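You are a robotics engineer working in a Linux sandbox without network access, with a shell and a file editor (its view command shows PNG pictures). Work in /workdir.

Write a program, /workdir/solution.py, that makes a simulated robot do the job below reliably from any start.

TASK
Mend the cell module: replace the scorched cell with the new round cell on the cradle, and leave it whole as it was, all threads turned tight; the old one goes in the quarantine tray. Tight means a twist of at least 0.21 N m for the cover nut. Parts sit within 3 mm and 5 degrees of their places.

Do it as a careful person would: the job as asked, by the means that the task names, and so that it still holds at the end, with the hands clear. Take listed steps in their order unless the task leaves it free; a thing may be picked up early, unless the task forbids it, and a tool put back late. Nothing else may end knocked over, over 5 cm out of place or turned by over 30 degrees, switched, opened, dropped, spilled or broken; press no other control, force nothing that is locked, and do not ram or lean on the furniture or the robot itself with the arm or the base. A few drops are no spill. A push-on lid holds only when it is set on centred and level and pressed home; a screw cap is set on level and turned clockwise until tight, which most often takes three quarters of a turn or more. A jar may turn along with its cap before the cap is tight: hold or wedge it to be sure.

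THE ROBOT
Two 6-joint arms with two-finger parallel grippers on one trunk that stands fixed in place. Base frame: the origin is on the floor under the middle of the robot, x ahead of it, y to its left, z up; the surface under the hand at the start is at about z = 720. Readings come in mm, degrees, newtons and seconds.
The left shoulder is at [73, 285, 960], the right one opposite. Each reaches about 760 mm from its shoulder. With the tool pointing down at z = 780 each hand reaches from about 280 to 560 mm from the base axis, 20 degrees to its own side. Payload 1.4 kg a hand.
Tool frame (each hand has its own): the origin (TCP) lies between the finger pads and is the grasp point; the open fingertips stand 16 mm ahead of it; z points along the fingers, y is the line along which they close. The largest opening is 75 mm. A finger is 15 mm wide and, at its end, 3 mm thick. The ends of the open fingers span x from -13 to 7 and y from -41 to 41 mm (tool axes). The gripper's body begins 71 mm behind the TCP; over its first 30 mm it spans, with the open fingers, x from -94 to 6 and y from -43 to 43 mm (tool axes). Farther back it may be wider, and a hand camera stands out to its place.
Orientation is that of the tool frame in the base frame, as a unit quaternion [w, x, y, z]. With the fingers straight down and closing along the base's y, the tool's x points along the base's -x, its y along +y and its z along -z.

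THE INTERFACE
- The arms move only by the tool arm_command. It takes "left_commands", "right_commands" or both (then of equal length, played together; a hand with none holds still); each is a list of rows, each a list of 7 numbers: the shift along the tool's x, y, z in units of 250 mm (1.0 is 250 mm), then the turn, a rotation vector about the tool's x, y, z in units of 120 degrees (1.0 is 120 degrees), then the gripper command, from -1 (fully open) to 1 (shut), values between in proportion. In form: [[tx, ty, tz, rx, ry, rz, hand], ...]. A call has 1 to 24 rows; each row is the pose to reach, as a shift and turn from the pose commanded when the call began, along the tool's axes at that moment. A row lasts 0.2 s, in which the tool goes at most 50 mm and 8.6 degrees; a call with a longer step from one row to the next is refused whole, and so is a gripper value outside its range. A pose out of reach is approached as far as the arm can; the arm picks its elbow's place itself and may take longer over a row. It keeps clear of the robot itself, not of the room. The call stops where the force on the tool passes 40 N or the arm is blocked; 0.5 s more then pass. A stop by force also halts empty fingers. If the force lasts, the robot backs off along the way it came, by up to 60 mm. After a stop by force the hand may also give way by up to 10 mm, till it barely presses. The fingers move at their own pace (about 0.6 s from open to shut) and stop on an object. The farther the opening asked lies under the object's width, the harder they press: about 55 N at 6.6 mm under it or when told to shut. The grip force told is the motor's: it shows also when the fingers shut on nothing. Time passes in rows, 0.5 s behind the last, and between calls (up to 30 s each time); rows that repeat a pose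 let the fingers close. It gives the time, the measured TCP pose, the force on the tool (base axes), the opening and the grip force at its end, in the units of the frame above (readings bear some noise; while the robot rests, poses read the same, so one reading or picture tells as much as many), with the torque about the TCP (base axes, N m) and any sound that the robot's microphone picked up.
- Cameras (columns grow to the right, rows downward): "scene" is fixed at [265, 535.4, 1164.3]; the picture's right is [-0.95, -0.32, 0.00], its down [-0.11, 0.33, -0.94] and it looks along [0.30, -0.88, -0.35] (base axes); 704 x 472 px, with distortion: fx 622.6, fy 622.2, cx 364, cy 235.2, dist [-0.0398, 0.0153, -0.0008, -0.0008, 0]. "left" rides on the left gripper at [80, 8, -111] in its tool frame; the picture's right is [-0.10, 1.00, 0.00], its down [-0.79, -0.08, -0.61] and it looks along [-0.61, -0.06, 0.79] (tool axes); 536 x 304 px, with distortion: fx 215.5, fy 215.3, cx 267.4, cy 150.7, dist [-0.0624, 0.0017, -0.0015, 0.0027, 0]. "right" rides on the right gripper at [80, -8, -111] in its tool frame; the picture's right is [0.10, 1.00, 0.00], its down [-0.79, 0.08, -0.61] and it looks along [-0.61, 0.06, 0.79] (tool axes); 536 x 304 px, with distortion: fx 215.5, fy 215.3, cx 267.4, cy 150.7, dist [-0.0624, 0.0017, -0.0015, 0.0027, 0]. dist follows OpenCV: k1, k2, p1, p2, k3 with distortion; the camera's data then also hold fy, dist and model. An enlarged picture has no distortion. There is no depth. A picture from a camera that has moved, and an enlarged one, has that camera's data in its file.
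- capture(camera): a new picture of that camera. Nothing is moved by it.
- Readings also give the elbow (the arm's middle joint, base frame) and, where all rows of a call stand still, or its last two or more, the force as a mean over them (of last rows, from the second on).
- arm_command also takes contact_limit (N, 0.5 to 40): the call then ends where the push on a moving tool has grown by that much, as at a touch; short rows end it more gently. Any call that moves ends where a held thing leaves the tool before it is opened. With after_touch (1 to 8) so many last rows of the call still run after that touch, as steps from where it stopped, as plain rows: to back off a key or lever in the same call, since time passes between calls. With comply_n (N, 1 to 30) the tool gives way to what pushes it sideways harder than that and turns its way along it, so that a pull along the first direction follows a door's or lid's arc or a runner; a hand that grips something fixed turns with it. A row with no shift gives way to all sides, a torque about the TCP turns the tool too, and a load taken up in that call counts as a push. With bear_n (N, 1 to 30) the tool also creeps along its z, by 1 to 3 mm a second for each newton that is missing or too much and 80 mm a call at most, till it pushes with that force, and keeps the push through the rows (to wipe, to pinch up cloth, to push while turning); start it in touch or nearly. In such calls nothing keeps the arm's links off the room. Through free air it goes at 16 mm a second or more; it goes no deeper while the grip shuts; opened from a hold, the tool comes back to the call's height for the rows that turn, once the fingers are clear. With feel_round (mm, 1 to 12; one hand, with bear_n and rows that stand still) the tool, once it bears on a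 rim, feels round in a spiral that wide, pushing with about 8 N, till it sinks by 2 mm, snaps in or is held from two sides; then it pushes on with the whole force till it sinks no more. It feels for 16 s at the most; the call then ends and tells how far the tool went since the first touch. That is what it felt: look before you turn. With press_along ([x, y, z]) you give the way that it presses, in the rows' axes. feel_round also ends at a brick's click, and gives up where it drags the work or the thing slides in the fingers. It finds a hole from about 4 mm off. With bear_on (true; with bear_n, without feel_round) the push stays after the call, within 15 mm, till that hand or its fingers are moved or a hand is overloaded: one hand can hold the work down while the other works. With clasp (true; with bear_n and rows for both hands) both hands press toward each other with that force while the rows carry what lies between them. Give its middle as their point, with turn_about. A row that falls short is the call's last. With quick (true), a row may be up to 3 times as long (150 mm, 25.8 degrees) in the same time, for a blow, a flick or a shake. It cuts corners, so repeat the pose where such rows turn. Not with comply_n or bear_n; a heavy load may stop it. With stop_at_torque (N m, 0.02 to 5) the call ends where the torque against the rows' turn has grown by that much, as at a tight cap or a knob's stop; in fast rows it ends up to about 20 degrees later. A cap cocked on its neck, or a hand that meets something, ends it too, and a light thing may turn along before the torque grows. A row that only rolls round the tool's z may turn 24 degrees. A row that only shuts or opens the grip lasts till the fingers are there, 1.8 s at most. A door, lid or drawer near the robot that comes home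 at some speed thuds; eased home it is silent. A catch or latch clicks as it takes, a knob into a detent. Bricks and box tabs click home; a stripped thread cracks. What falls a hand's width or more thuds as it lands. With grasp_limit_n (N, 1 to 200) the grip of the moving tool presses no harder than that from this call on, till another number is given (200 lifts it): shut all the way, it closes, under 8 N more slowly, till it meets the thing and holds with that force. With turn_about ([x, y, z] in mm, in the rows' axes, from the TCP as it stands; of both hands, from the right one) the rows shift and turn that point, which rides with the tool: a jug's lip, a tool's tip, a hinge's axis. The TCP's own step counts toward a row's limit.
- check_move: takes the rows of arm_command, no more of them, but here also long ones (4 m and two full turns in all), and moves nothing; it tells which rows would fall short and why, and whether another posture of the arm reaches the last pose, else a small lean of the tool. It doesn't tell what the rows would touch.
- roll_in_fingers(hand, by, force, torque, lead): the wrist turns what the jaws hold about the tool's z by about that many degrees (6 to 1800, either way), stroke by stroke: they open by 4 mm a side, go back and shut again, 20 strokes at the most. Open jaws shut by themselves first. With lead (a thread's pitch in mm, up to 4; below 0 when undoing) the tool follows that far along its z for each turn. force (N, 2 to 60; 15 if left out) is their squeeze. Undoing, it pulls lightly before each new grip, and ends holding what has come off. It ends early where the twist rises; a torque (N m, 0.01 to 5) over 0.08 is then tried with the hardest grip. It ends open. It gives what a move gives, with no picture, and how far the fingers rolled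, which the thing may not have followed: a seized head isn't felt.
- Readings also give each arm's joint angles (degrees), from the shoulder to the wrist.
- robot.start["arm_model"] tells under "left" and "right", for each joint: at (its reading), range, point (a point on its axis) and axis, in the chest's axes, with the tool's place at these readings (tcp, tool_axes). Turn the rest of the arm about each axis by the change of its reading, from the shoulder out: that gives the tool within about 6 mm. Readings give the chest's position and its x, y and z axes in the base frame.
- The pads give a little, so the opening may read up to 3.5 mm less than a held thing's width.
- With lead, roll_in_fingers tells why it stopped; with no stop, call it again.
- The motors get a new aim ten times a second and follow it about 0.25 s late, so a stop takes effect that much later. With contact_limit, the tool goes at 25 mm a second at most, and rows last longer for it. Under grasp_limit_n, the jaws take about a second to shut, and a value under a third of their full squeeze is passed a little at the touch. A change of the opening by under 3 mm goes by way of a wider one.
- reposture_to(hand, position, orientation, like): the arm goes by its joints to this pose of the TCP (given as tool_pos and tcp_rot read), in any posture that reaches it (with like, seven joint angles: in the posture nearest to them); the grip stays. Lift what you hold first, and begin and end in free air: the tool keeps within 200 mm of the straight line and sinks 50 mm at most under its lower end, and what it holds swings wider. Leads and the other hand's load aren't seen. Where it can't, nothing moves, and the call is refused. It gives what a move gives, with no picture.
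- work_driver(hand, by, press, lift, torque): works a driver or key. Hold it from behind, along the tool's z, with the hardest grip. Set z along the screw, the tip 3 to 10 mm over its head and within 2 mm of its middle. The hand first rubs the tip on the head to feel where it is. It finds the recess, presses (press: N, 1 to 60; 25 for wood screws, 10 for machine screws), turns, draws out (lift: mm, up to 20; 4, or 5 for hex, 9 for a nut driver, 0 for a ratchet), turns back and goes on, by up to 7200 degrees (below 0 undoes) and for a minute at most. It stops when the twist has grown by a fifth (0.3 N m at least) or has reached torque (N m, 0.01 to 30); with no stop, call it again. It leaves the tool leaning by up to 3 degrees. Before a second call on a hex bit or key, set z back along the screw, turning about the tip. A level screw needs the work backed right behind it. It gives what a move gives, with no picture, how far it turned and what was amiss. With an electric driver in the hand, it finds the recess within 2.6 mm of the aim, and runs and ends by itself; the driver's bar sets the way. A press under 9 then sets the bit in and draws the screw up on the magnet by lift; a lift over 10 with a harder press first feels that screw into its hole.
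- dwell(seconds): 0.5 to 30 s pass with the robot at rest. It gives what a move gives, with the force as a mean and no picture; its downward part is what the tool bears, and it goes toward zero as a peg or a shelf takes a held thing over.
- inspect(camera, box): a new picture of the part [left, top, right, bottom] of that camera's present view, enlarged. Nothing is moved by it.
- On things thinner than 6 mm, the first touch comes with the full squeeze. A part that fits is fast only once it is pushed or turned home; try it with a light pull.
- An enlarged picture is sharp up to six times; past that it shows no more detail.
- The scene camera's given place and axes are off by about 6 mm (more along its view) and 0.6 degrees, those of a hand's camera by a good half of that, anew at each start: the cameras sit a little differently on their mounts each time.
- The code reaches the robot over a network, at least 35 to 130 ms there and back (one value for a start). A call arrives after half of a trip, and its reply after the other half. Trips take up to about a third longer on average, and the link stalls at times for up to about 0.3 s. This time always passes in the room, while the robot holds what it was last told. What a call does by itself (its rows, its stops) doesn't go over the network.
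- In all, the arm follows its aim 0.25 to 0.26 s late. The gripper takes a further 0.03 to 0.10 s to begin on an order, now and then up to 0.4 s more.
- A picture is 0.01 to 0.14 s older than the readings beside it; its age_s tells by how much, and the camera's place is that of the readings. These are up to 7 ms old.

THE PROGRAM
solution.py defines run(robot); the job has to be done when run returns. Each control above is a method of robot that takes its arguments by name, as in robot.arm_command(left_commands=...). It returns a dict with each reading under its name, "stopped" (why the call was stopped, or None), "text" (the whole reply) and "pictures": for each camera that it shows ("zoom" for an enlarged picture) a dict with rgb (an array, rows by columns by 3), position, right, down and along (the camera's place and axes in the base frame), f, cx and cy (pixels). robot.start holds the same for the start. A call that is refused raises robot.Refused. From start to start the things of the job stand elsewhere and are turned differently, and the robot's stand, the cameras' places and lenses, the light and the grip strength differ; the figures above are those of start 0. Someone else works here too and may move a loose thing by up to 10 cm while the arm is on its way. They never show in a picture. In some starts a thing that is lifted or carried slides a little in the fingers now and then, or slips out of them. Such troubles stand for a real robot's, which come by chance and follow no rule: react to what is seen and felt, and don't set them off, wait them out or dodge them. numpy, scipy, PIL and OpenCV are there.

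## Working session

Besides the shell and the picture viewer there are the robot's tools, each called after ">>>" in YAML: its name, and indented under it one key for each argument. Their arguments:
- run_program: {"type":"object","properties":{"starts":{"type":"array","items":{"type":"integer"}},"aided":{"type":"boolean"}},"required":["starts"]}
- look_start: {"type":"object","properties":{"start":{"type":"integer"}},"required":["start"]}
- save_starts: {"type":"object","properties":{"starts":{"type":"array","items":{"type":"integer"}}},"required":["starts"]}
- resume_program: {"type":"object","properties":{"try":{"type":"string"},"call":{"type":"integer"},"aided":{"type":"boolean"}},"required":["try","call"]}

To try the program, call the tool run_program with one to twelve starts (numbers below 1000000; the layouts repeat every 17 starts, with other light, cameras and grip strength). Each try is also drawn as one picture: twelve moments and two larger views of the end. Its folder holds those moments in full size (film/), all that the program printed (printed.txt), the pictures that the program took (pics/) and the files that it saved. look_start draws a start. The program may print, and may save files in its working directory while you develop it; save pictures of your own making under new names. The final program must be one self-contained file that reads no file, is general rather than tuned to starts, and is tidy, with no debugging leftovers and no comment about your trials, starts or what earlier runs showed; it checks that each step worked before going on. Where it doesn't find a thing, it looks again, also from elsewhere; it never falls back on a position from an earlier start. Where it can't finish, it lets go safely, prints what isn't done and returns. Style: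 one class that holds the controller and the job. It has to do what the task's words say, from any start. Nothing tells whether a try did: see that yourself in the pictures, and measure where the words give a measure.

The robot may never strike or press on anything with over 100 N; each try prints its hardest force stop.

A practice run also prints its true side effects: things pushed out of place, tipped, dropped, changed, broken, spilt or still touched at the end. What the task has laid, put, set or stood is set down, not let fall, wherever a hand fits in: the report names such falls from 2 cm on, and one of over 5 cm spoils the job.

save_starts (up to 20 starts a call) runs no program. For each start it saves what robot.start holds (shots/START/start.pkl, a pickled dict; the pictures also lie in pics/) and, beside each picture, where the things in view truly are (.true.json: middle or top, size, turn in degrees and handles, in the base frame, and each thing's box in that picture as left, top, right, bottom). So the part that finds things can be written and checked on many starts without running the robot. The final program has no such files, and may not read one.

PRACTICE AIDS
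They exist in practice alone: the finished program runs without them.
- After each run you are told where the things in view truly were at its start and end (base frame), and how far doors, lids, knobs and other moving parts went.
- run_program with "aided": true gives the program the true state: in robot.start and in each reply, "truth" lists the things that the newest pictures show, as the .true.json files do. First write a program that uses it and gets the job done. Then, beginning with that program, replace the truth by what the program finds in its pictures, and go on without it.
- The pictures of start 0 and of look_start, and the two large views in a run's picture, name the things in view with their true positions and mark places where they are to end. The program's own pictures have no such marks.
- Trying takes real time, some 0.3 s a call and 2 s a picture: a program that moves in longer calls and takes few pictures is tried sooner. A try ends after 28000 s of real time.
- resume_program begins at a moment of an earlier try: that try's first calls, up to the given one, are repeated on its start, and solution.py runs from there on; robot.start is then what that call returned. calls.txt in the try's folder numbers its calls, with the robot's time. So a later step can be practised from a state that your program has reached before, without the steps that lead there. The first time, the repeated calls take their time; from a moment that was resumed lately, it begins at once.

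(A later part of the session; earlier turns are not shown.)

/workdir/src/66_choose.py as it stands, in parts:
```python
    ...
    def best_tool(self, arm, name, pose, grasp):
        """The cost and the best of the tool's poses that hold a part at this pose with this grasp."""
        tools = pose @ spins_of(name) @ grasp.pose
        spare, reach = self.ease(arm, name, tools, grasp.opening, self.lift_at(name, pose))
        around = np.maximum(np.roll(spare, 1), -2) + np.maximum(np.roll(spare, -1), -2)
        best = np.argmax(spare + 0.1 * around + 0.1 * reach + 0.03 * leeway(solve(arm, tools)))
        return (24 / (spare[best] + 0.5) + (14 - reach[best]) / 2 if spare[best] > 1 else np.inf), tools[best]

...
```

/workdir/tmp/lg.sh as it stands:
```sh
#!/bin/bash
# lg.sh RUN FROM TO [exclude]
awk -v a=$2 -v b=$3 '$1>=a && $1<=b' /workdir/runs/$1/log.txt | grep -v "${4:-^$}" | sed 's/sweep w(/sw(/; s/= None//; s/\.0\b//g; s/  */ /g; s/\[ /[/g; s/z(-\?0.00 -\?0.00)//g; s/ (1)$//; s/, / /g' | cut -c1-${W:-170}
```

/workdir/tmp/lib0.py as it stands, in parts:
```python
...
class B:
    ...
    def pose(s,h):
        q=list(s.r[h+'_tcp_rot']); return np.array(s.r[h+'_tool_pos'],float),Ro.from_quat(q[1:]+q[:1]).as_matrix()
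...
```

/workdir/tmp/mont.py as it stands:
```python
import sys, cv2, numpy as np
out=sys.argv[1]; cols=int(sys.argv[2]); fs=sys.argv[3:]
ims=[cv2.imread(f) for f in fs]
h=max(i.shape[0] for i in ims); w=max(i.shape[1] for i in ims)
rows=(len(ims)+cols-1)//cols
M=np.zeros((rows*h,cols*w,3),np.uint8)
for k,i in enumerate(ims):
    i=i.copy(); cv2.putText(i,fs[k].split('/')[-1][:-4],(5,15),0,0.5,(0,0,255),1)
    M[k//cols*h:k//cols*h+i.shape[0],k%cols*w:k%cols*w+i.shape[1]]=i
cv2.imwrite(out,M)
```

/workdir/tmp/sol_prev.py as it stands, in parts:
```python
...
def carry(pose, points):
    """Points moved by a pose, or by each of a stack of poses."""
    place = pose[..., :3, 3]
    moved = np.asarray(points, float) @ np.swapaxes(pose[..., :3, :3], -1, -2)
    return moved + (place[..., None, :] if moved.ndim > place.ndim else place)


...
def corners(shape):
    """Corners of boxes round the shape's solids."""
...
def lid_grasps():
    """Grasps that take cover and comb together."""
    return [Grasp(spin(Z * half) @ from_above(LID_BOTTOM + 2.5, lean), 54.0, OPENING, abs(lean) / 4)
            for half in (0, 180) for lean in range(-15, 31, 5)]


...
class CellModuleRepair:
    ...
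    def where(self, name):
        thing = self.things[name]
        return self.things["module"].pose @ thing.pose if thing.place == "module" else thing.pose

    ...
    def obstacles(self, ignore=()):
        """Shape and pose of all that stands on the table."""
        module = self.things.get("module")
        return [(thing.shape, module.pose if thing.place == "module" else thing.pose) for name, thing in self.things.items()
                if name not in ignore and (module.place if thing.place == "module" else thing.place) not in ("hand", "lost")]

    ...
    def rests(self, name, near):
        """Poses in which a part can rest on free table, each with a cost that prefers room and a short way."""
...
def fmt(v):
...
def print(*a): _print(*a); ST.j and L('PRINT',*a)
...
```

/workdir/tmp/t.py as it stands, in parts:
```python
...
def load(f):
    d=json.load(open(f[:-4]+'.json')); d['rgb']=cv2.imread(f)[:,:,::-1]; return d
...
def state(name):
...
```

View /workdir/runs/042_start41/film.png

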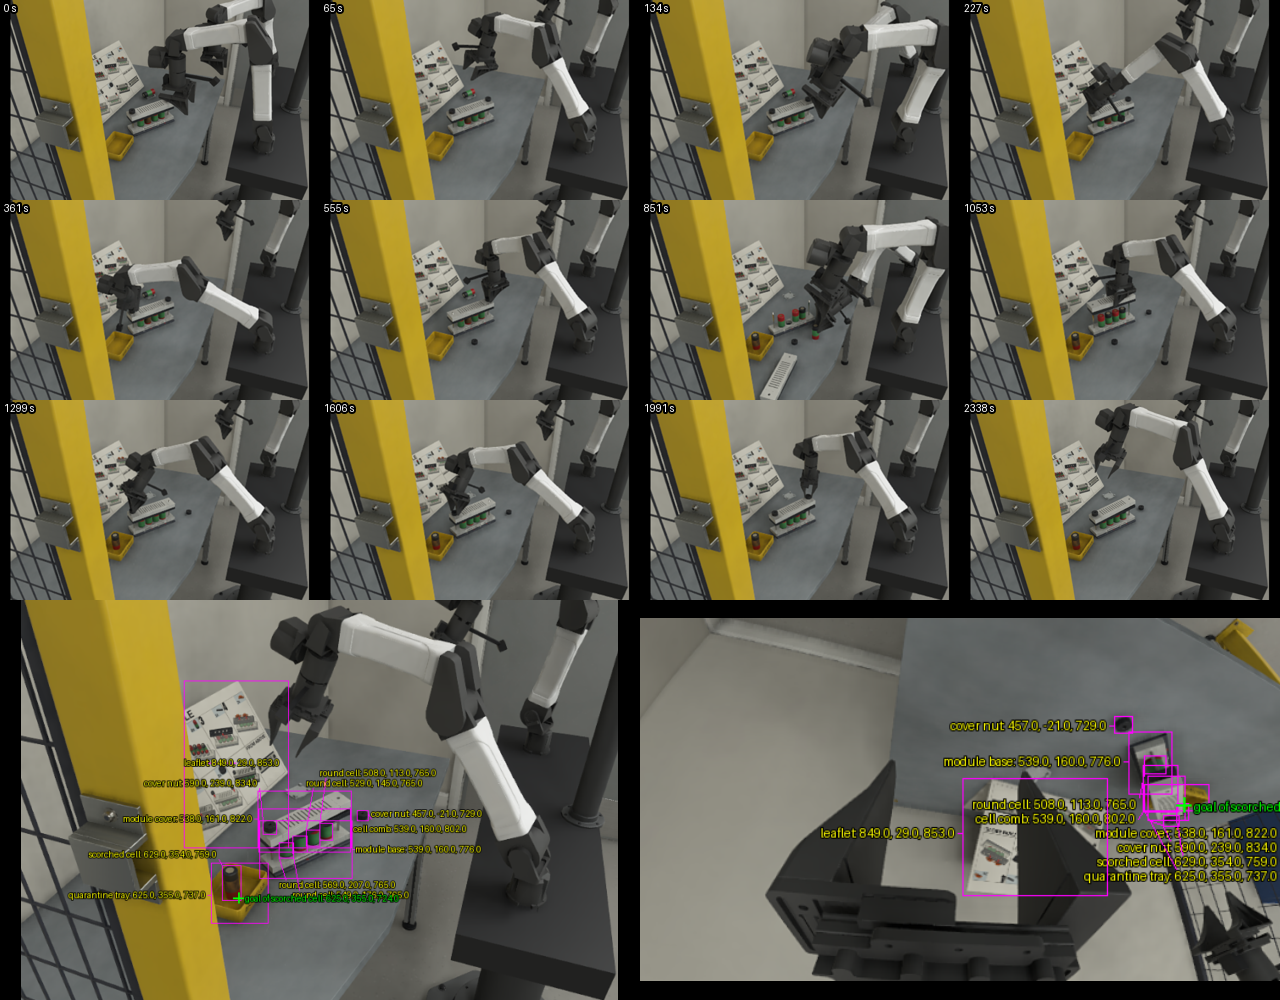

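```bash
cd /workdir; ls runs/042_start41/v4[2-6]* runs/042_start41/v5[4-8]* | xargs -n1 basename | tr '\n' ' '; python3 tmp/mont.py tmp/m.png 2 runs/042_start41/v{427,437,451,454,556,564}*.jpg
```

```text
v423_module.jpg v424_place.jpg v427_lid.jpg v437_held.jpg v444_module.jpg v445_place.jpg v451_lid.jpg v454_lid.jpg v464_held.jpg v466_held.jpg v467_module.jpg v548_held.jpg v556_lid.jpg v560_module.jpg v561_place.jpg v564_lid.jpg v579_held.jpg v581_held.jpg v582_module.jpg v585_cmp.jpg 
```

View /workdir/tmp/m.png

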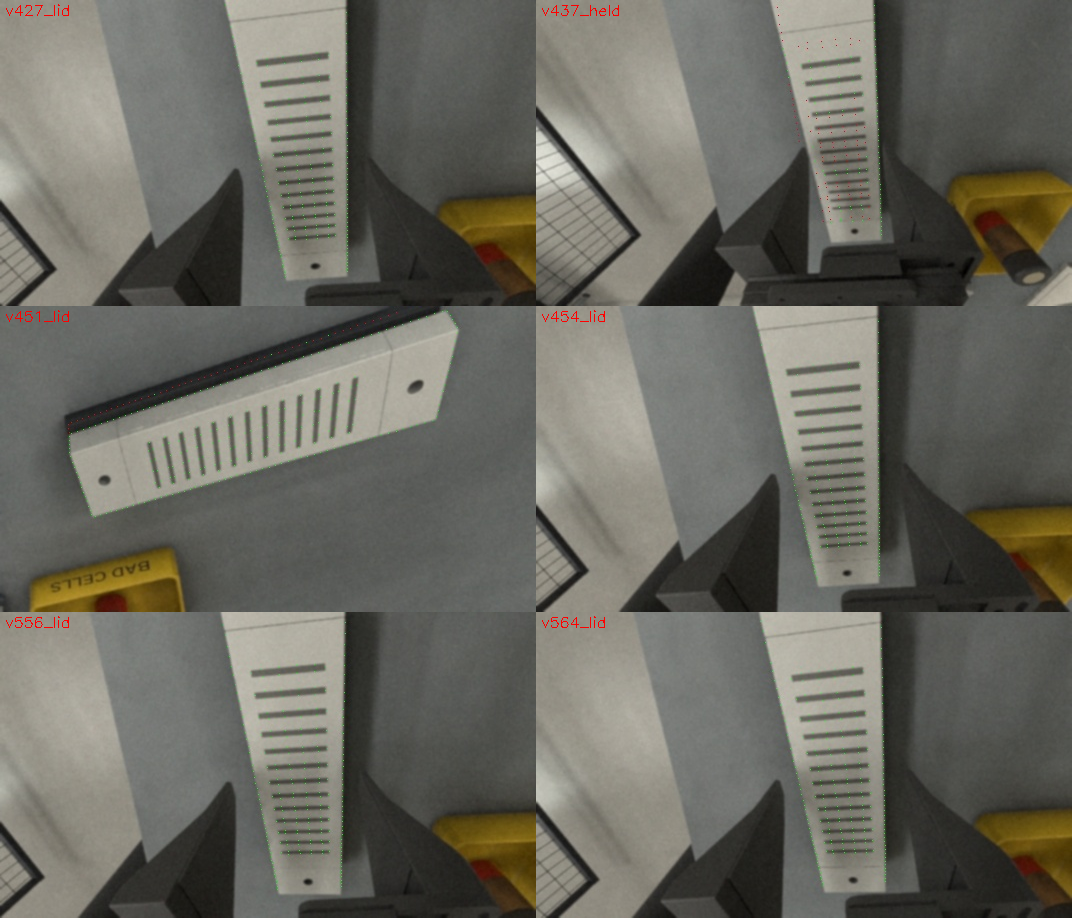

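```bash
cd /workdir; ls runs/042_start41 | grep -v "^v[0-9]" | tr '\n' ' '; ls runs/042_start41/pics | wc -l; ls runs/042_start41/pics | sed -n 1,6p; python3 - <<'E'
import json,glob
f=sorted(glob.glob('/workdir/shots/2/pics/*.true.json'))
for x in f[:1]:
    for t in json.load(open(x)): print(str(t)[:220]) if isinstance(t,dict) else print(t)
E
W=190 tmp/lg.sh 042_start41 467 605 "settle\|line_up\|examine\|check_hold\|hover\|anchor" | cut -c1-165 | sed -n '1,14p;58,90p'
```

```text
calls.txt film film.png log.txt pics printed.txt s0.pkl s1.pkl s2.pkl s3.pkl s4.pkl s5.pkl s6.pkl s7.pkl s8.pkl s9.pkl sends.pkl solution.py views.pkl 492
000_left.json
000_left.png
000_right.json
000_right.png
000_scene.json
000_scene.png
time_s
things
467 972s mate> L <0 0 0 h0 > 40
477 988s follow L = True <537.4 156.8 760.2 h-128.1 > F[0. 1. 3.]
477 988s ease_down L 40 = False
493 1006s follow L = True <542.6 161.5 756.5 h-128.3 z(-0.02 -0.03)> F[0. -1. 1.]
494 1007s follow L = True <542.8 161.6 756.1 h-128.3 z(-0.02 -0.03)> F[-2. -1. 2.]
495 1011s follow L = True <543.9 157 758.1 h-128.3 z(-0.03 -0.01)> F[9. -6. -1.]
495 1011s ease_down L 40 = False (3)
500 1021s compare L R = (<-2.1 3.1 53.3 h-0.3 z(0.03 -0.01)>) eye[232. 264. 224.] base[0.87 505] part[0.71 112] seen[0.2 2.6 125.2] believed[-1. 1.7 124.2] rot[0.2 1
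502 1027s compare L R = (<4.4 1.7 56.6 h-0.3 z(0.02 -0.00)>) eye[335. -35. 107.] base[0.83 307] part[0.73 192] seen[6.2 1.5 128.6] believed[-1.5 1.8 124.2] rot[-0. 0
506 1036s follow L = True <537.7 155 756.7 h-128 z(0.00 0.01)> F[-0. 0. -0.]
506 1036s ease_down L 40 = False
516 1049s follow L = True <537.7 154.1 760.5 h-128.1 > F[9. -4. 7.]
516 1049s ease_down L 40 = False
529 1064s follow L = True <538.1 154.8 760.5 h-128.1 z(-0.01 0.00)> F[7. -2. 5.]
```

```bash
cd /workdir; W=190 tmp/lg.sh 042_start42 300 345 "settle" | cut -c1-165; echo;  W=190 tmp/lg.sh 042_start42 415 577 "settle\|line_up\|anchor\|follow" | cut -c1-165
```

```text
300 755s examine L old cell = <669 193.1 759 h0 > [0.98 157] T[671 204 759] y-9 t180
300 755s ===== 6 fitting the new cell
300 755s plan new cell [1] [60] = plan R G(0 w70) <500 -200 736 h-60 z(0.50 -0.87)> final False legs 3 (0)
300 755s take> R new cell G(0 w70)
304 766s examine R new cell = <663 -180.3 739.3 h91.3 z(0.05 -1.00)> [0.94 117] T[670 -166 741] y3 t90
308 773s close R new cell G(0 w70) gap 70.2 55
312 777s check_hold R = True [0.95 112] mid[-0. -0.2 8.3] ax[-0.01 -1. -0.02] gap 70.2 model[658.6 -179.1 761.2] T[666 -166 762] y2 t90
312 777s take = True (12)
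312 777s hover> R <500 -200 736 h-60 z(0.50 -0.87)>
313 780s STOPPED stopped in row 10 (right hand): the held thing left the tool; the commanded pose is now the measured one
313 780s TEXT stopped in row 10 (right hand): the held thing left the tool; the commanded pose is now the measured one
313 780s PRINT Trouble with fitting the new cell: the right arm met something on its way
313 780s recover>
314 780s anchor L
316 782s anchor R
317 783s look_over_module>
320 791s examine L module = <511.7 60 719.6 h-70.2 z(0.00 0.01)> [0.93 511] T[513 72 776] y-69 t0
320 791s search> new cell
322 791s examine R new cell 40 = <659 -184.1 741.9 h-88.1 z(0.07 -1.00)> [0.97 168] T[670 -166 741] y5 t90
322 791s plan new cell [1] [60] = plan R G(0 w70) <500 -200 736 h-60 z(0.50 -0.87)> final False legs 3 (0)
322 791s take> R new cell G(0 w70)
326 802s examine R new cell = <661.1 -180.8 739.5 h-86.2 z(0.06 -1.00)> [0.90 110] T[670 -166 741] y5 t90
338 816s close R new cell G(0 w70) gap 69.9 55
342 820s check_hold R = True [0.97 111] mid[-3.5 -0.1 9.5] ax[0. -1. -0.01] gap 69.9 model[658.6 -180.9 762.6] T[666 -167 764] y5 t90
342 820s take = True (20)
342 820s hover> R <500 -200 736 h-60 z(0.50 -0.87)>
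344 823s check_hold R = True [0.97 111] mid[-3.2 0.2 9.5] ax[-0. -1. 0.] gap 69.9 model[497.2 -200.5 761.6] T[505 -189 761] y-152 t91
344 823s hover = <500 -200 736 h-150 z(0.50 -0.87)> (2)
344 823s set_down> R <500 -200 736 h-150 z(0.50 -0.87)>

415 928s measure ns new cell [5] = fit(0.99 83 <504.7 80.4 765.6 h-70.1 z(-0.01 -0.01)>) (0)
415 928s confirm L new cell [0.99 83] module<505.3 77.9 765 h-70.1 >
415 928s ===== 7 putting the lid back
415 928s plan lid [1] [20] = plan L G(165 w54) <511.6 60.3 720 h-70.1 > final True legs 1 (0)
415 928s take> L lid G(165 w54)
418 935s examine L lid = <576.8 398.2 645.9 h-10 > [1.00 246] T[575 408 742] y-9 t0
429 947s close L lid G(165 w54) gap 53.7 55
433 951s check_hold L = True [0.95 174] mid[-2.7 -0. 2.4] ax[-0.26 0. -0.97] gap 53.7 model[576.8 400.1 764.7] T[574 408 769] y-9 t0
433 951s take = True (18)
433 951s hover> L <511.6 60.3 720 h-70.1 > [-103.46 -37.36 6. ]
435 956s check_hold L = True [0.96 176] mid[-3. -0.2 2.3] ax[-0.26 0. -0.97] gap 53.7 model[408. 20.4 867.2] T[411 29 871] y-69 t0
435 956s hover = <511.6 60.3 720 h-70.1 > (2)
436 956s examine L module = <510.5 61.2 719.2 h-69.7 z(0.01 0.01)> [0.93 428] T[513 72 776] y-69 t0
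436 956s mate> L <0 0 0 h0 > 40
439 966s compare L R = (<1.6 1.9 51.8 h0 z(0.00 -0.01)>) eye[49. -226. 324.] base[0.94 445] part[0.94 153] seen[2. 0.9 123.8] believed[0.9 0.1 124.1] rot[0.6 0.5 0.3
442 975s compare L R = (<1.8 1.8 52.2 h0.1 z(0.01 -0.01)>) eye[303. -10. 143.] base[0.92 206] part[0.86 197] seen[2.4 1.2 124.2] believed[1.1 0.7 123.8] rot[0.4 0.6 
448 986s ease_down L 40 = False
452 994s compare L R = (<1.3 3.9 52.3 h0.3 z(0.01 -0.02)>) eye[-42. -249. 264.] base[0.97 571] part[0.95 185] seen[1.9 2.8 124.3] believed[1.1 1.7 124.6] rot[0.6 0.4
454 1001s compare L R = (<0.1 4.2 51.4 h0.7 z(0.01 -0.01)>) eye[282. -143. 104.] base[0.94 511] part[0.93 226] seen[0.9 3.2 123.4] believed[1.7 1.8 124.7] rot[0.4 0.
457 1008s ease_down L 40 = False
461 1016s compare L R = (<1.4 3.6 51.7 h0.4 z(0.01 -0.02)>) eye[-55. -291. 351.] base[0.96 518] part[0.94 182] seen[2.2 2.3 123.7] believed[0.9 1.5 124.3] rot[0.7 0.
464 1024s compare L R = (<0 3.6 50.5 h0.6 z(0.01 -0.01)>) eye[364. -155. 150.] base[0.93 478] part[0.93 247] seen[1. 2.6 122.5] believed[1.2 1.5 124.1] rot[0.4 0.9 0
476 1040s ease_down L 40 = False
480 1048s compare L R = (<0.7 3.3 51.6 h0.2 z(0.01 -0.01)>) eye[-62. -287. 432.] base[0.92 425] part[0.96 182] seen[1.7 2.5 123.6] believed[1.2 0.5 124.2] rot[0.5 0.
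483 1058s compare L R = (<-0.4 2.3 52 h0.5 z(0.03 -0.01)>) eye[289. -34. 185.] base[0.92 194] part[0.88 239] seen[1.5 1.9 123.9] believed[1.8 0.8 124.3] rot[0.2 1.6 
487 1068s ease_down L 40 = False
491 1075s compare L R = (<-0.5 3.5 53.1 h-0 z(0.01 -0.02)>) eye[29. -220. 275.] base[0.96 516] part[0.94 156] seen[0.6 2.2 125.1] believed[0.4 1.3 124.9] rot[0.8 1. 
494 1083s compare L R = (<-2 4.2 51.6 h0.6 z(0.02 -0.01)>) eye[333. -144. 127.] base[0.97 443] part[0.88 232] seen[-0.3 3.1 123.6] believed[1. 1.6 124.9] rot[0.5 1.6
506 1117s ease_down L 40 = False (10)
510 1126s compare L R = (<-0.5 5.6 53.3 h0.3 z(0.01 -0.02)>) eye[-2. -265. 339.] base[0.95 539] part[0.94 173] seen[0.5 4.1 125.3] believed[-0.4 3.5 125.3] rot[0.6 0
513 1135s compare L R = (<-1.6 6.5 52.4 h0.7 z(0.02 -0.02)>) eye[331. -194. 142.] base[0.94 531] part[0.92 221] seen[-0.3 5.1 124.4] believed[0.3 3.5 125.3] rot[0.4 
517 1144s ease_down L 40 = False
518 1145s PRINT Trouble with putting the lid back: the lid does not go home
518 1145s recover>
519 1146s put_aside> L
519 1146s hover> L <575 400 648 h-9.7 >
521 1151s check_hold L = True [0.96 189] mid[-1.7 0.3 7.3] ax[-0.26 -0. -0.96] gap 53.7 model[574.1 405.8 764.3] T[571 417 770] y-8 t1
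521 1151s hover = <575 400 648 h-9.7 > (2)
521 1151s set_down> L <575 400 648 h-9.7 >
526 1158s lower L = 3.4 err[1.6 2.2 3.4] F[-4.8 -1.3 2.1] (2)
526 1158s release> L
531 1164s examine L lid = <575.7 402 646.5 h-9.5 > [1.00 243] T[574 410 742] y-9 t0
533 1166s look_over_module>
535 1170s examine L module = <510.4 62.4 720.2 h-70.1 z(0.01 0.00)> [0.95 553] T[513 72 776] y-69 t0
536 1170s measure ns new cell [5] = fit(0.96 111 <504.1 81.3 766.5 h-70.1 z(-0.01 -0.01)>) (0)
536 1170s confirm L new cell [0.96 111] module<504.5 80.4 765 h-70.1 >
536 1170s plan lid [1] [20] = plan L G(165 w54) <510.9 62.7 720 h-70.1 > final True legs 1 (0)
536 1170s take> L lid G(165 w54)
539 1175s examine L lid = <575.3 400.8 646.1 h-9.6 > [1.00 244] T[574 410 742] y-9 t0
546 1183s close L lid G(165 w54) gap 53.7 55
550 1187s check_hold L = True [0.95 176] mid[-2.6 0.3 2.6] ax[-0.26 0.01 -0.96] gap 53.7 model[574.9 400.9 764.3] T[572 408 769] y-9 t0
550 1187s take = True (14)
550 1187s hover> L <510.9 62.7 720 h-70.1 > [-103.43 -37.44 6. ]
552 1192s check_hold L = True [0.96 179] mid[-3. -0.1 3.1] ax[-0.26 0.01 -0.96] gap 53.7 model[406.5 23.3 865.9] T[409 32 870] y-69 t0
552 1192s hover = <510.9 62.7 720 h-70.1 > (2)
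553 1192s examine L module = <510.6 61.1 719 h-69.7 z(0.01 0.01)> [0.93 437] T[513 72 776] y-69 t0
553 1192s mate> L <0 0 0 h0 > 40
556 1202s compare L R = (<0.7 2 52.9 h0.1 z(0.00 -0.01)>) eye[4. -256. 358.] base[0.94 469] part[0.94 169] seen[0.8 1. 124.9] believed[0.2 0.2 124.6] rot[0.6 0.4 0.2
559 1210s compare L R = (<0.4 1.9 52.9 h0.3 z(0.01 -0.01)>) eye[337. -58. 130.] base[0.96 315] part[0.85 228] seen[0.9 1.3 124.9] believed[0.4 1. 124.7] rot[0.3 0.8 
571 1234s lower L = 0.2 err[-0.2 0.9 0.2] F[6. -3.1 4.7] (3)
571 1234s ease_down L 40 = True (9)
571 1234s release> L
576 1240s examine L module = <510.2 62.2 720.2 h-70 z(0.00 0.01)> [0.98 237] T[513 72 776] y-69 t0
577 1240s measure ns lid [5] = fit(0.97 233 <510.2 62.2 720.1 h-70 z(0.00 0.01)>) (0)
577 1240s confirm L lid [0.97 233] module<510.5 62.9 720 h-70 >
577 1240s ===== 8 putting the left nut back
577 1240s strokes left nut = w(L 8 0. r6.00) (0)
577 1240s start_nut> w(L 8 0. r6.00)
577 1240s plan left nut [1] [5] = plan L G(172 w27) <478.4 151.3 830 h0 > final True legs 1 (0)
577 1240s take> L left nut G(172 w27)
```

```bash
cd /workdir; W=190 tmp/lg.sh 042_start42 655 790 "settle\|line_up\|anchor\|follow\|take>" | cut -c1-150 | head -50; cat > tmp/t30.py <<'E'
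from t import *
j=state('042_start31/s3')
print({n:(t.place,t.pose[:2,3].round()) for n,t in j.things.items()})
R=j.rests('lid',j.where('lid')[:3,3]); R.sort(key=lambda r:r[1]); print(len(R),[fmt(r[0])[:24] for r in R[:40]])
for a in j.arms: print(a.name,[(fmt(g),round(j.best_tool(a,'lid',j.where('lid'),g)[0],1)) for g in lid_grasps() if np.isfinite(j.best_tool(a,'lid',j.where('lid'),g)[0])])
im=np.zeros(j.table.depth.shape+(3,),'u1'); im[j.table.depth>0]=120; print(im.shape,j.table.corner)
im=cv2.resize(im,None,fx=3,fy=3,interpolation=0)
def px(p): return tuple(int(v) for v in (p[:2]-j.table.corner[:2])/5*3)
for sh,P in j.obstacles():
    cv2.polylines(im,[cv2.convexHull(np.array([px(p) for p in carry(P,corners(sh))]))],True,(0,255,255))
for r in R: cv2.circle(im,px(r[0][:3,3]),2,(0,255,0),-1)
cv2.imwrite('m.png',np.rot90(im))
E
cd tmp; python3 t30.py
```

```text
655 1405s ===== 9 putting the right nut back
655 1405s strokes right nut = w(R 48 0. r6.00) (0)
655 1405s start_nut> w(R 48 0. r6.00)
655 1405s plan right nut [1] [5] = plan R G(132 w27) <543.8 -22.6 830 h0 > final True legs 1 (0)
659 1415s examine R right nut [0.59 32] T[470 -42 729] y-157 t0
659 1415s search> right nut
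663 1420s examine R right nut 40 [0.00 0] T[472 159 834] y-167 t0
666 1424s examine R right nut 40 = <461.3 -65.7 721.4 h-0 z(0.01 0.01)> [0.84 59] T[470 -42 729] y-157 t0
666 1424s take = False (11)
666 1424s plan right nut [1] [5] = plan R G(132 w27) <543.8 -22.6 830 h0 > final True legs 1 (0)
669 1430s examine R right nut [0.27 19] T[470 -42 729] y-157 t0
669 1430s search> right nut
671 1430s examine R right nut 40 [0.15 4] T[472 159 834] y-167 t0
674 1436s examine R right nut 40 [0.00 0] T[472 159 834] y-167 t0
677 1439s examine R right nut 40 = <461.7 -65.3 720.5 h-0 z(0.01 0.01)> [0.86 60] T[470 -42 729] y-157 t0
677 1439s take = False (11)
677 1439s plan right nut [1] [5] = plan R G(132 w27) <543.8 -22.6 830 h0 > final True legs 1 (0)
680 1445s examine R right nut [0.53 37] T[470 -42 729] y-157 t0
680 1445s search> right nut
682 1445s examine R right nut 40 [0.21 5] T[472 159 834] y-167 t0
683 1445s examine R right nut 40 [0.00 0] T[472 159 834] y-167 t0
686 1451s examine R right nut 40 [0.00 0] T[472 159 834] y-167 t0
687 1451s examine R right nut 40 [0.16 11] T[472 159 834] y-167 t0
690 1455s examine R right nut 40 = <461.6 -65.1 720.8 h-0 z(0.00 0.01)> [0.83 58] T[470 -42 729] y-157 t0
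690 1455s take = False (13)
690 1455s plan right nut [1] [5] = plan R G(132 w27) <543.8 -22.6 830 h0 > final True legs 1 (0)
693 1461s examine R right nut [0.53 37] T[470 -42 729] y-157 t0
693 1461s search> right nut
697 1467s examine R right nut 40 [0.00 0] T[472 159 834] y-167 t0
700 1470s examine R right nut 40 = <461.5 -65.7 721.5 h-0 z(0.01 0.01)> [0.81 57] T[470 -42 729] y-157 t0
700 1470s take = False (10)
700 1470s plan right nut [1] [5] = plan R G(132 w27) <543.8 -22.6 830 h0 > final True legs 1 (0)
703 1476s examine R right nut [0.26 18] T[470 -42 729] y-157 t0
703 1476s search> right nut
705 1476s examine R right nut 40 [0.50 8] T[472 159 834] y-167 t0
706 1476s examine R right nut 40 [0.00 0] T[472 159 834] y-167 t0
711 1486s examine R right nut 40 = <461.8 -65.2 721.1 h-0 z(0.01 0.01)> [0.89 62] T[470 -42 729] y-157 t0
711 1486s take = False (11)
711 1486s plan right nut [1] [5] = plan R G(132 w27) <543.8 -22.6 830 h0 > final True legs 1 (0)
714 1492s examine R right nut [0.51 36] T[470 -42 729] y-157 t0
714 1492s search> right nut
716 1492s examine R right nut 40 [0.50 8] T[472 159 834] y-167 t0
721 1501s examine R right nut 40 = <462.9 -63.2 719 h-0 z(0.00 0.01)> [0.86 60] T[470 -42 729] y-157 t0
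721 1501s take = False (10)
721 1501s plan right nut [1] [5] = plan R G(132 w27) <543.8 -22.6 830 h0 > final True legs 1 (0)
724 1507s examine R right nut [0.50 35] T[470 -42 729] y-157 t0
724 1507s search> right nut
726 1507s examine R right nut 40 [0.43 10] T[472 159 834] y-167 t0
729 1513s examine R right nut 40 [0.00 0] T[472 159 834] y-167 t0
732 1516s examine R right nut 40 = <462.8 -63.9 719.1 h-0 z(0.00 0.01)> [0.86 60] T[470 -42 729] y-157 t0
{'module': ('table', array([455., -32.])), 'lid': ('module', array([0., 0.])), 'left nut': ('table', array([323.,  54.])), 'right nut': ('table', array([ 550., -199.])), 'board': ('table', array([489., 257.])), 'tray': ('table', array([355., 252.])), 'new cell': ('cradle', array([662.,  58.])), 'cradle': ('table', array([662.,  58.]))}
0 []
left [('G(165 w54)', np.float64(5.7)), ('G(160 w54)', np.float64(1.7)), ('G(155 w54)', np.float64(1.7)), ('G(150 w54)', np.float64(1.7))]
right [('G(-180 w54)', np.float64(6.4)), ('G(-175 w54)', np.float64(1.7)), ('G(-170 w54)', np.float64(1.7)), ('G(-165 w54)', np.float64(1.7)), ('G(-160 w54)', np.float64(1.7)), ('G(-155 w54)', np.float64(1.7)), ('G(-150 w54)', np.float64(1.7))]
(261, 261, 3) [ -50. -650.  720.]
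```

View /workdir/tmp/m.png

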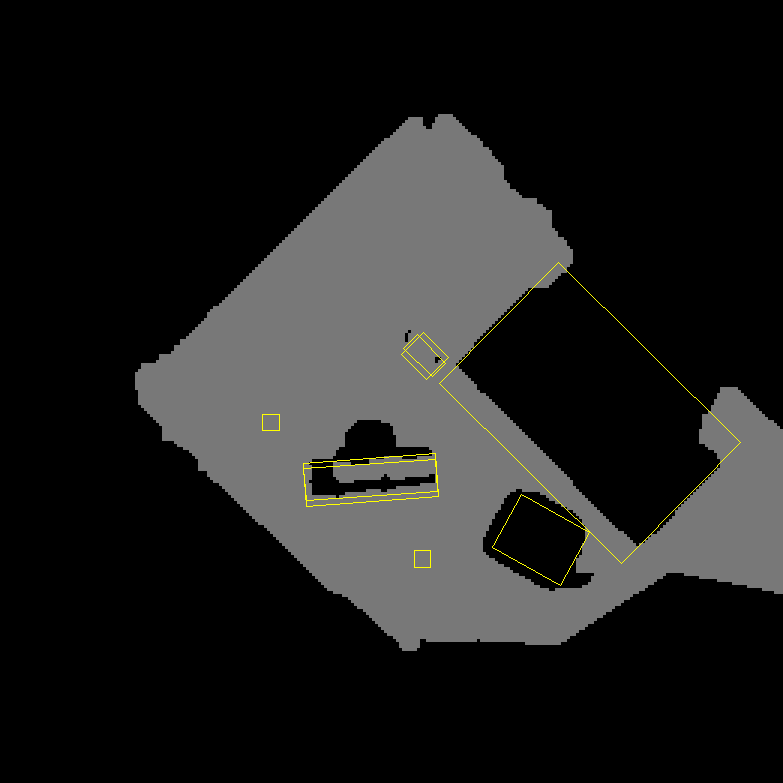

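```bash
cd /workdir; python3 tmp/mont.py tmp/m.png 2 runs/042_start42/v{659,666,669,680}*.jpg; W=190 tmp/lg.sh 042_start42 744 800 "settle\|line_up\|anchor\|follow\|take>" | cut -c1-150 | head -24; sed -n '/^def nut_guesses/,/^def [a-mo-z]/p' src/52_find.py
```

```text
744 1532s examine R right nut 40 = <463 -63.3 719.1 h-0 z(0.00 0.01)> [0.86 60] T[470 -42 729] y-157 t0
744 1532s take = False (12)
744 1532s PRINT Trouble with putting the right nut back: the right nut could not be picked up
744 1532s recover>
748 1536s look_over_module>
751 1543s examine L module = <507.5 61 720.4 h-68.1 z(-0.00 0.01)> [0.91 479] T[509 73 776] y-67 t0
752 1543s measure ns lid [5] = fit(0.92 278 <507.2 61.8 721 h-67.9 z(-0.00 0.01)>) (0)
752 1543s confirm L lid [0.92 278] module<507.3 61.7 720 h-68.1 >
753 1543s measure ns left nut [5] = fit(0.91 64 <470.6 150.2 826.8 h-68.1 >) (0)
753 1543s confirm L left nut [0.91 64] module<472.2 148.9 824.1 h-68.1 >
753 1543s strokes right nut = w(R 36 0. r6.00) (0)
753 1543s start_nut> w(R 36 0. r6.00)
753 1543s plan right nut [1] [5] = plan R G(144 w27) <542.4 -25.6 830 h0 > final True legs 1 (0)
757 1552s examine R right nut [0.21 15] T[470 -42 729] y-157 t0
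757 1552s search> right nut
759 1552s examine R right nut 40 [0.00 0] T[470 -42 729] y-157 t0
760 1552s examine R right nut 40 [0.00 0] T[472 159 834] y-167 t0
763 1558s examine R right nut 40 [0.00 0] T[472 159 834] y-167 t0
766 1561s examine R right nut 40 = <462.9 -63.7 719.2 h-0 z(0.00 0.01)> [0.86 60] T[470 -42 729] y-157 t0
766 1561s take = False (13)
766 1561s plan right nut [1] [5] = plan R G(144 w27) <542.4 -25.6 830 h0 > final True legs 1 (0)
769 1568s examine R right nut [0.17 12] T[470 -42 729] y-157 t0
769 1568s search> right nut
773 1573s examine R right nut 40 [0.00 0] T[472 159 834] y-167 t0
def nut_guesses(view, centre, half):
    """Poses of a nut standing on the table at the dark patches of about its size."""
    rgb, shown, grid = plan_view(view, TABLE + 14, centre, half, 1.5)
    grey = rgb.max(2)
    ground = cv2.morphologyEx(grey, cv2.MORPH_CLOSE, np.ones((35, 35), np.uint8))
    dark = cv2.morphologyEx(((grey < 0.72 * ground) & shown).astype(np.uint8), cv2.MORPH_OPEN, np.ones((5, 5), np.uint8))
    return [level(*patch.middle[:2]) for patch in blobs(dark, grid, 130, 700) if patch.length < 50]


def tray_guesses(view, centre, half):
```

View /workdir/tmp/m.png

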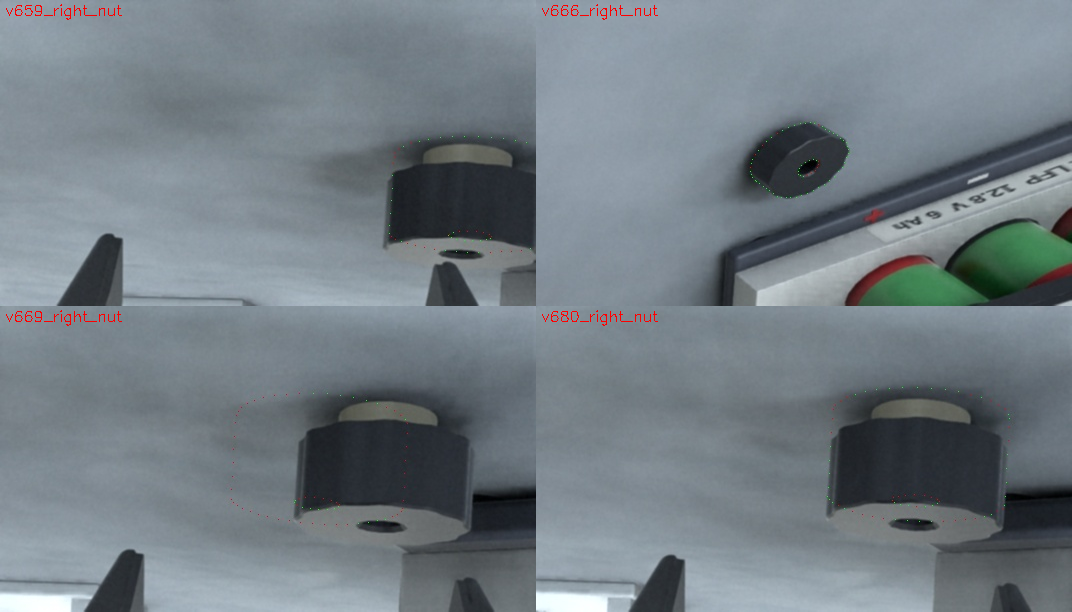

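```bash
cd /workdir; (W=250 tmp/lg.sh 042_start42 436 518 "line_up\|anchor"; echo; W=250 tmp/lg.sh 042_start42 553 572 "line_up\|anchor") | sed 's/compare L R = .*eye/eye/; s/base.*seen/seen/; s/^\([0-9]*\) [0-9]*s/\1/; s/follow L = True//; s/settle L = //' | cut -c1-120; python3 tmp/mont.py tmp/m.png 2 runs/042_start42/v{439,442,510,513,556,559}*.jpg
```

```text
436 examine L module = <510.5 61.2 719.2 h-69.7 z(0.01 0.01)> [0.93 428] T[513 72 776] y-69 t0
436 mate> L <0 0 0 h0 > 40
439 eye[49. -226. 324.] seen[2. 0.9 123.8] believed[0.9 0.1 124.1] rot[0.6 0.5 0.3]
442 eye[303. -10. 143.] seen[2.4 1.2 124.2] believed[1.1 0.7 123.8] rot[0.4 0.6 0.4]
447 True err[-0.1 -0.4 0.2] [0.5 -0.2 0.1] (3)
448  <510.5 60.3 760.1 h-70 z(0.00 0.01)> F[9. -6. 2.]
448 ease_down L 40 = False
452 eye[-42. -249. 264.] seen[1.9 2.8 124.3] believed[1.1 1.7 124.6] rot[0.6 0.4 0.5]
454 eye[282. -143. 104.] seen[0.9 3.2 123.4] believed[1.7 1.8 124.7] rot[0.4 0.7 0.9]
456 True err[0.2 -0.1 -0.7] [0.5 0.1 -0. ] (0)
457  <510.3 59.2 759.7 h-70.5 z(-0.00 0.01)> F[13. -6. 3.]
457 ease_down L 40 = False
461 eye[-55. -291. 351.] seen[2.2 2.3 123.7] believed[0.9 1.5 124.3] rot[0.7 0.7 0.4]
464 eye[364. -155. 150.] seen[1. 2.6 122.5] believed[1.2 1.5 124.1] rot[0.4 0.9 0.7]
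475 True err[-0. -1.3 2.3] [0.3 -0.3 0.2] (9)
476  <510.5 58.7 760.1 h-70.2 z(-0.00 0.02)> F[6. -4. 4.]
476 ease_down L 40 = False
480 eye[-62. -287. 432.] seen[1.7 2.5 123.6] believed[1.2 0.5 124.2] rot[0.5 0.8 0.3]
483 eye[289. -34. 185.] seen[1.5 1.9 123.9] believed[1.8 0.8 124.3] rot[0.2 1.6 0.6]
486 True err[-0.1 0.2 -0.5] [0.5 0.3 -0. ] (0)
487  <510.5 58.9 759.6 h-70.3 z(-0.01 0.02)> F[5. -3. 2.]
487 ease_down L 40 = False
491 eye[29. -220. 275.] seen[0.6 2.2 125.1] believed[0.4 1.3 124.9] rot[0.8 1. 0.3]
494 eye[333. -144. 127.] seen[-0.3 3.1 123.6] believed[1. 1.6 124.9] rot[0.5 1.6 0.9]
496 True err[-0.2 0.2 -0.9] [0.3 0.2 -0.2] (0)
497  <509 59.7 756 h-70.4 z(0.01 0.03)> F[6. -2. -2.]
498  <511.1 61.2 750.6 h-70.3 z(0.00 0.02)> F[2. -2. 2.]
499  <510.3 59.9 748.9 h-70.4 z(0.00 0.02)> F[3. -1. 4.]
500  <511.8 60.8 750 h-70.2 z(-0.00 0.02)> F[11. -5. 1.]
501  <512.3 60.1 750.2 h-70.2 z(-0.00 0.02)> F[-15. 7. -1.]
502  <511.6 60.9 749.9 h-70.2 z(-0.00 0.02)> F[5. -2. 1.]
503  <511.4 61.8 749.2 h-70.2 z(-0.01 0.02)> F[12. -6. 2.]
504  <511.7 60.7 748.8 h-69.9 z(-0.01 0.02)> F[-16. 8. -0.]
505  <511.4 61.4 739.1 h-69.9 z(0.00 0.02)> F[12. -8. -1.]
506  <510.5 60.7 737.1 h-70.1 z(0.00 0.02)> F[2. -0. 3.]
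506 ease_down L 40 = False (10)
510 eye[-2. -265. 339.] seen[0.5 4.1 125.3] believed[-0.4 3.5 125.3] rot[0.6 0.8 0.3]
513 eye[331. -194. 142.] seen[-0.3 5.1 124.4] believed[0.3 3.5 125.3] rot[0.4 1.2 0.8]
516 True err[0.1 -0.3 0.1] [0.2 -0.1 0. ]
517  <513.9 58 760.3 h-70.2 z(-0.01 0.02)> F[13. -6. 3.]
517 ease_down L 40 = False
518 PRINT Trouble with putting the lid back: the lid does not go home
518 recover>

553 examine L module = <510.6 61.1 719 h-69.7 z(0.01 0.01)> [0.93 437] T[513 72 776] y-69 t0
553 mate> L <0 0 0 h0 > 40
556 eye[4. -256. 358.] seen[0.8 1. 124.9] believed[0.2 0.2 124.6] rot[0.6 0.4 0.2]
559 eye[337. -58. 130.] seen[0.9 1.3 124.9] believed[0.4 1. 124.7] rot[0.3 0.8 0.4]
562 True err[0. -0.1 0.8] [0.3 -0.2 0.1]
563  <509.4 60.8 752.2 h-70.2 z(0.00 0.01)> F[-2. 0. -1.]
564  <509.2 60.2 749.7 h-70.2 z(0.00 0.01)> F[7. -2. 5.]
565  <510.9 59.9 748.9 h-70.1 z(-0.01 0.01)> F[11. -5. 3.]
566  <510.5 60.2 738.9 h-70.1 z(0.00 0.01)> F[-2. 2. -2.]
567  <510.3 60.3 730.6 h-70.2 z(-0.00 0.01)> F[3. -0. -1.]
568  <509.1 60.3 723.1 h-70.1 z(0.01 0.01)> F[1. -1. 0.]
571 lower L = 0.2 err[-0.2 0.9 0.2] F[6. -3.1 4.7] (3)
571 ease_down L 40 = True (9)
571 release> L
```

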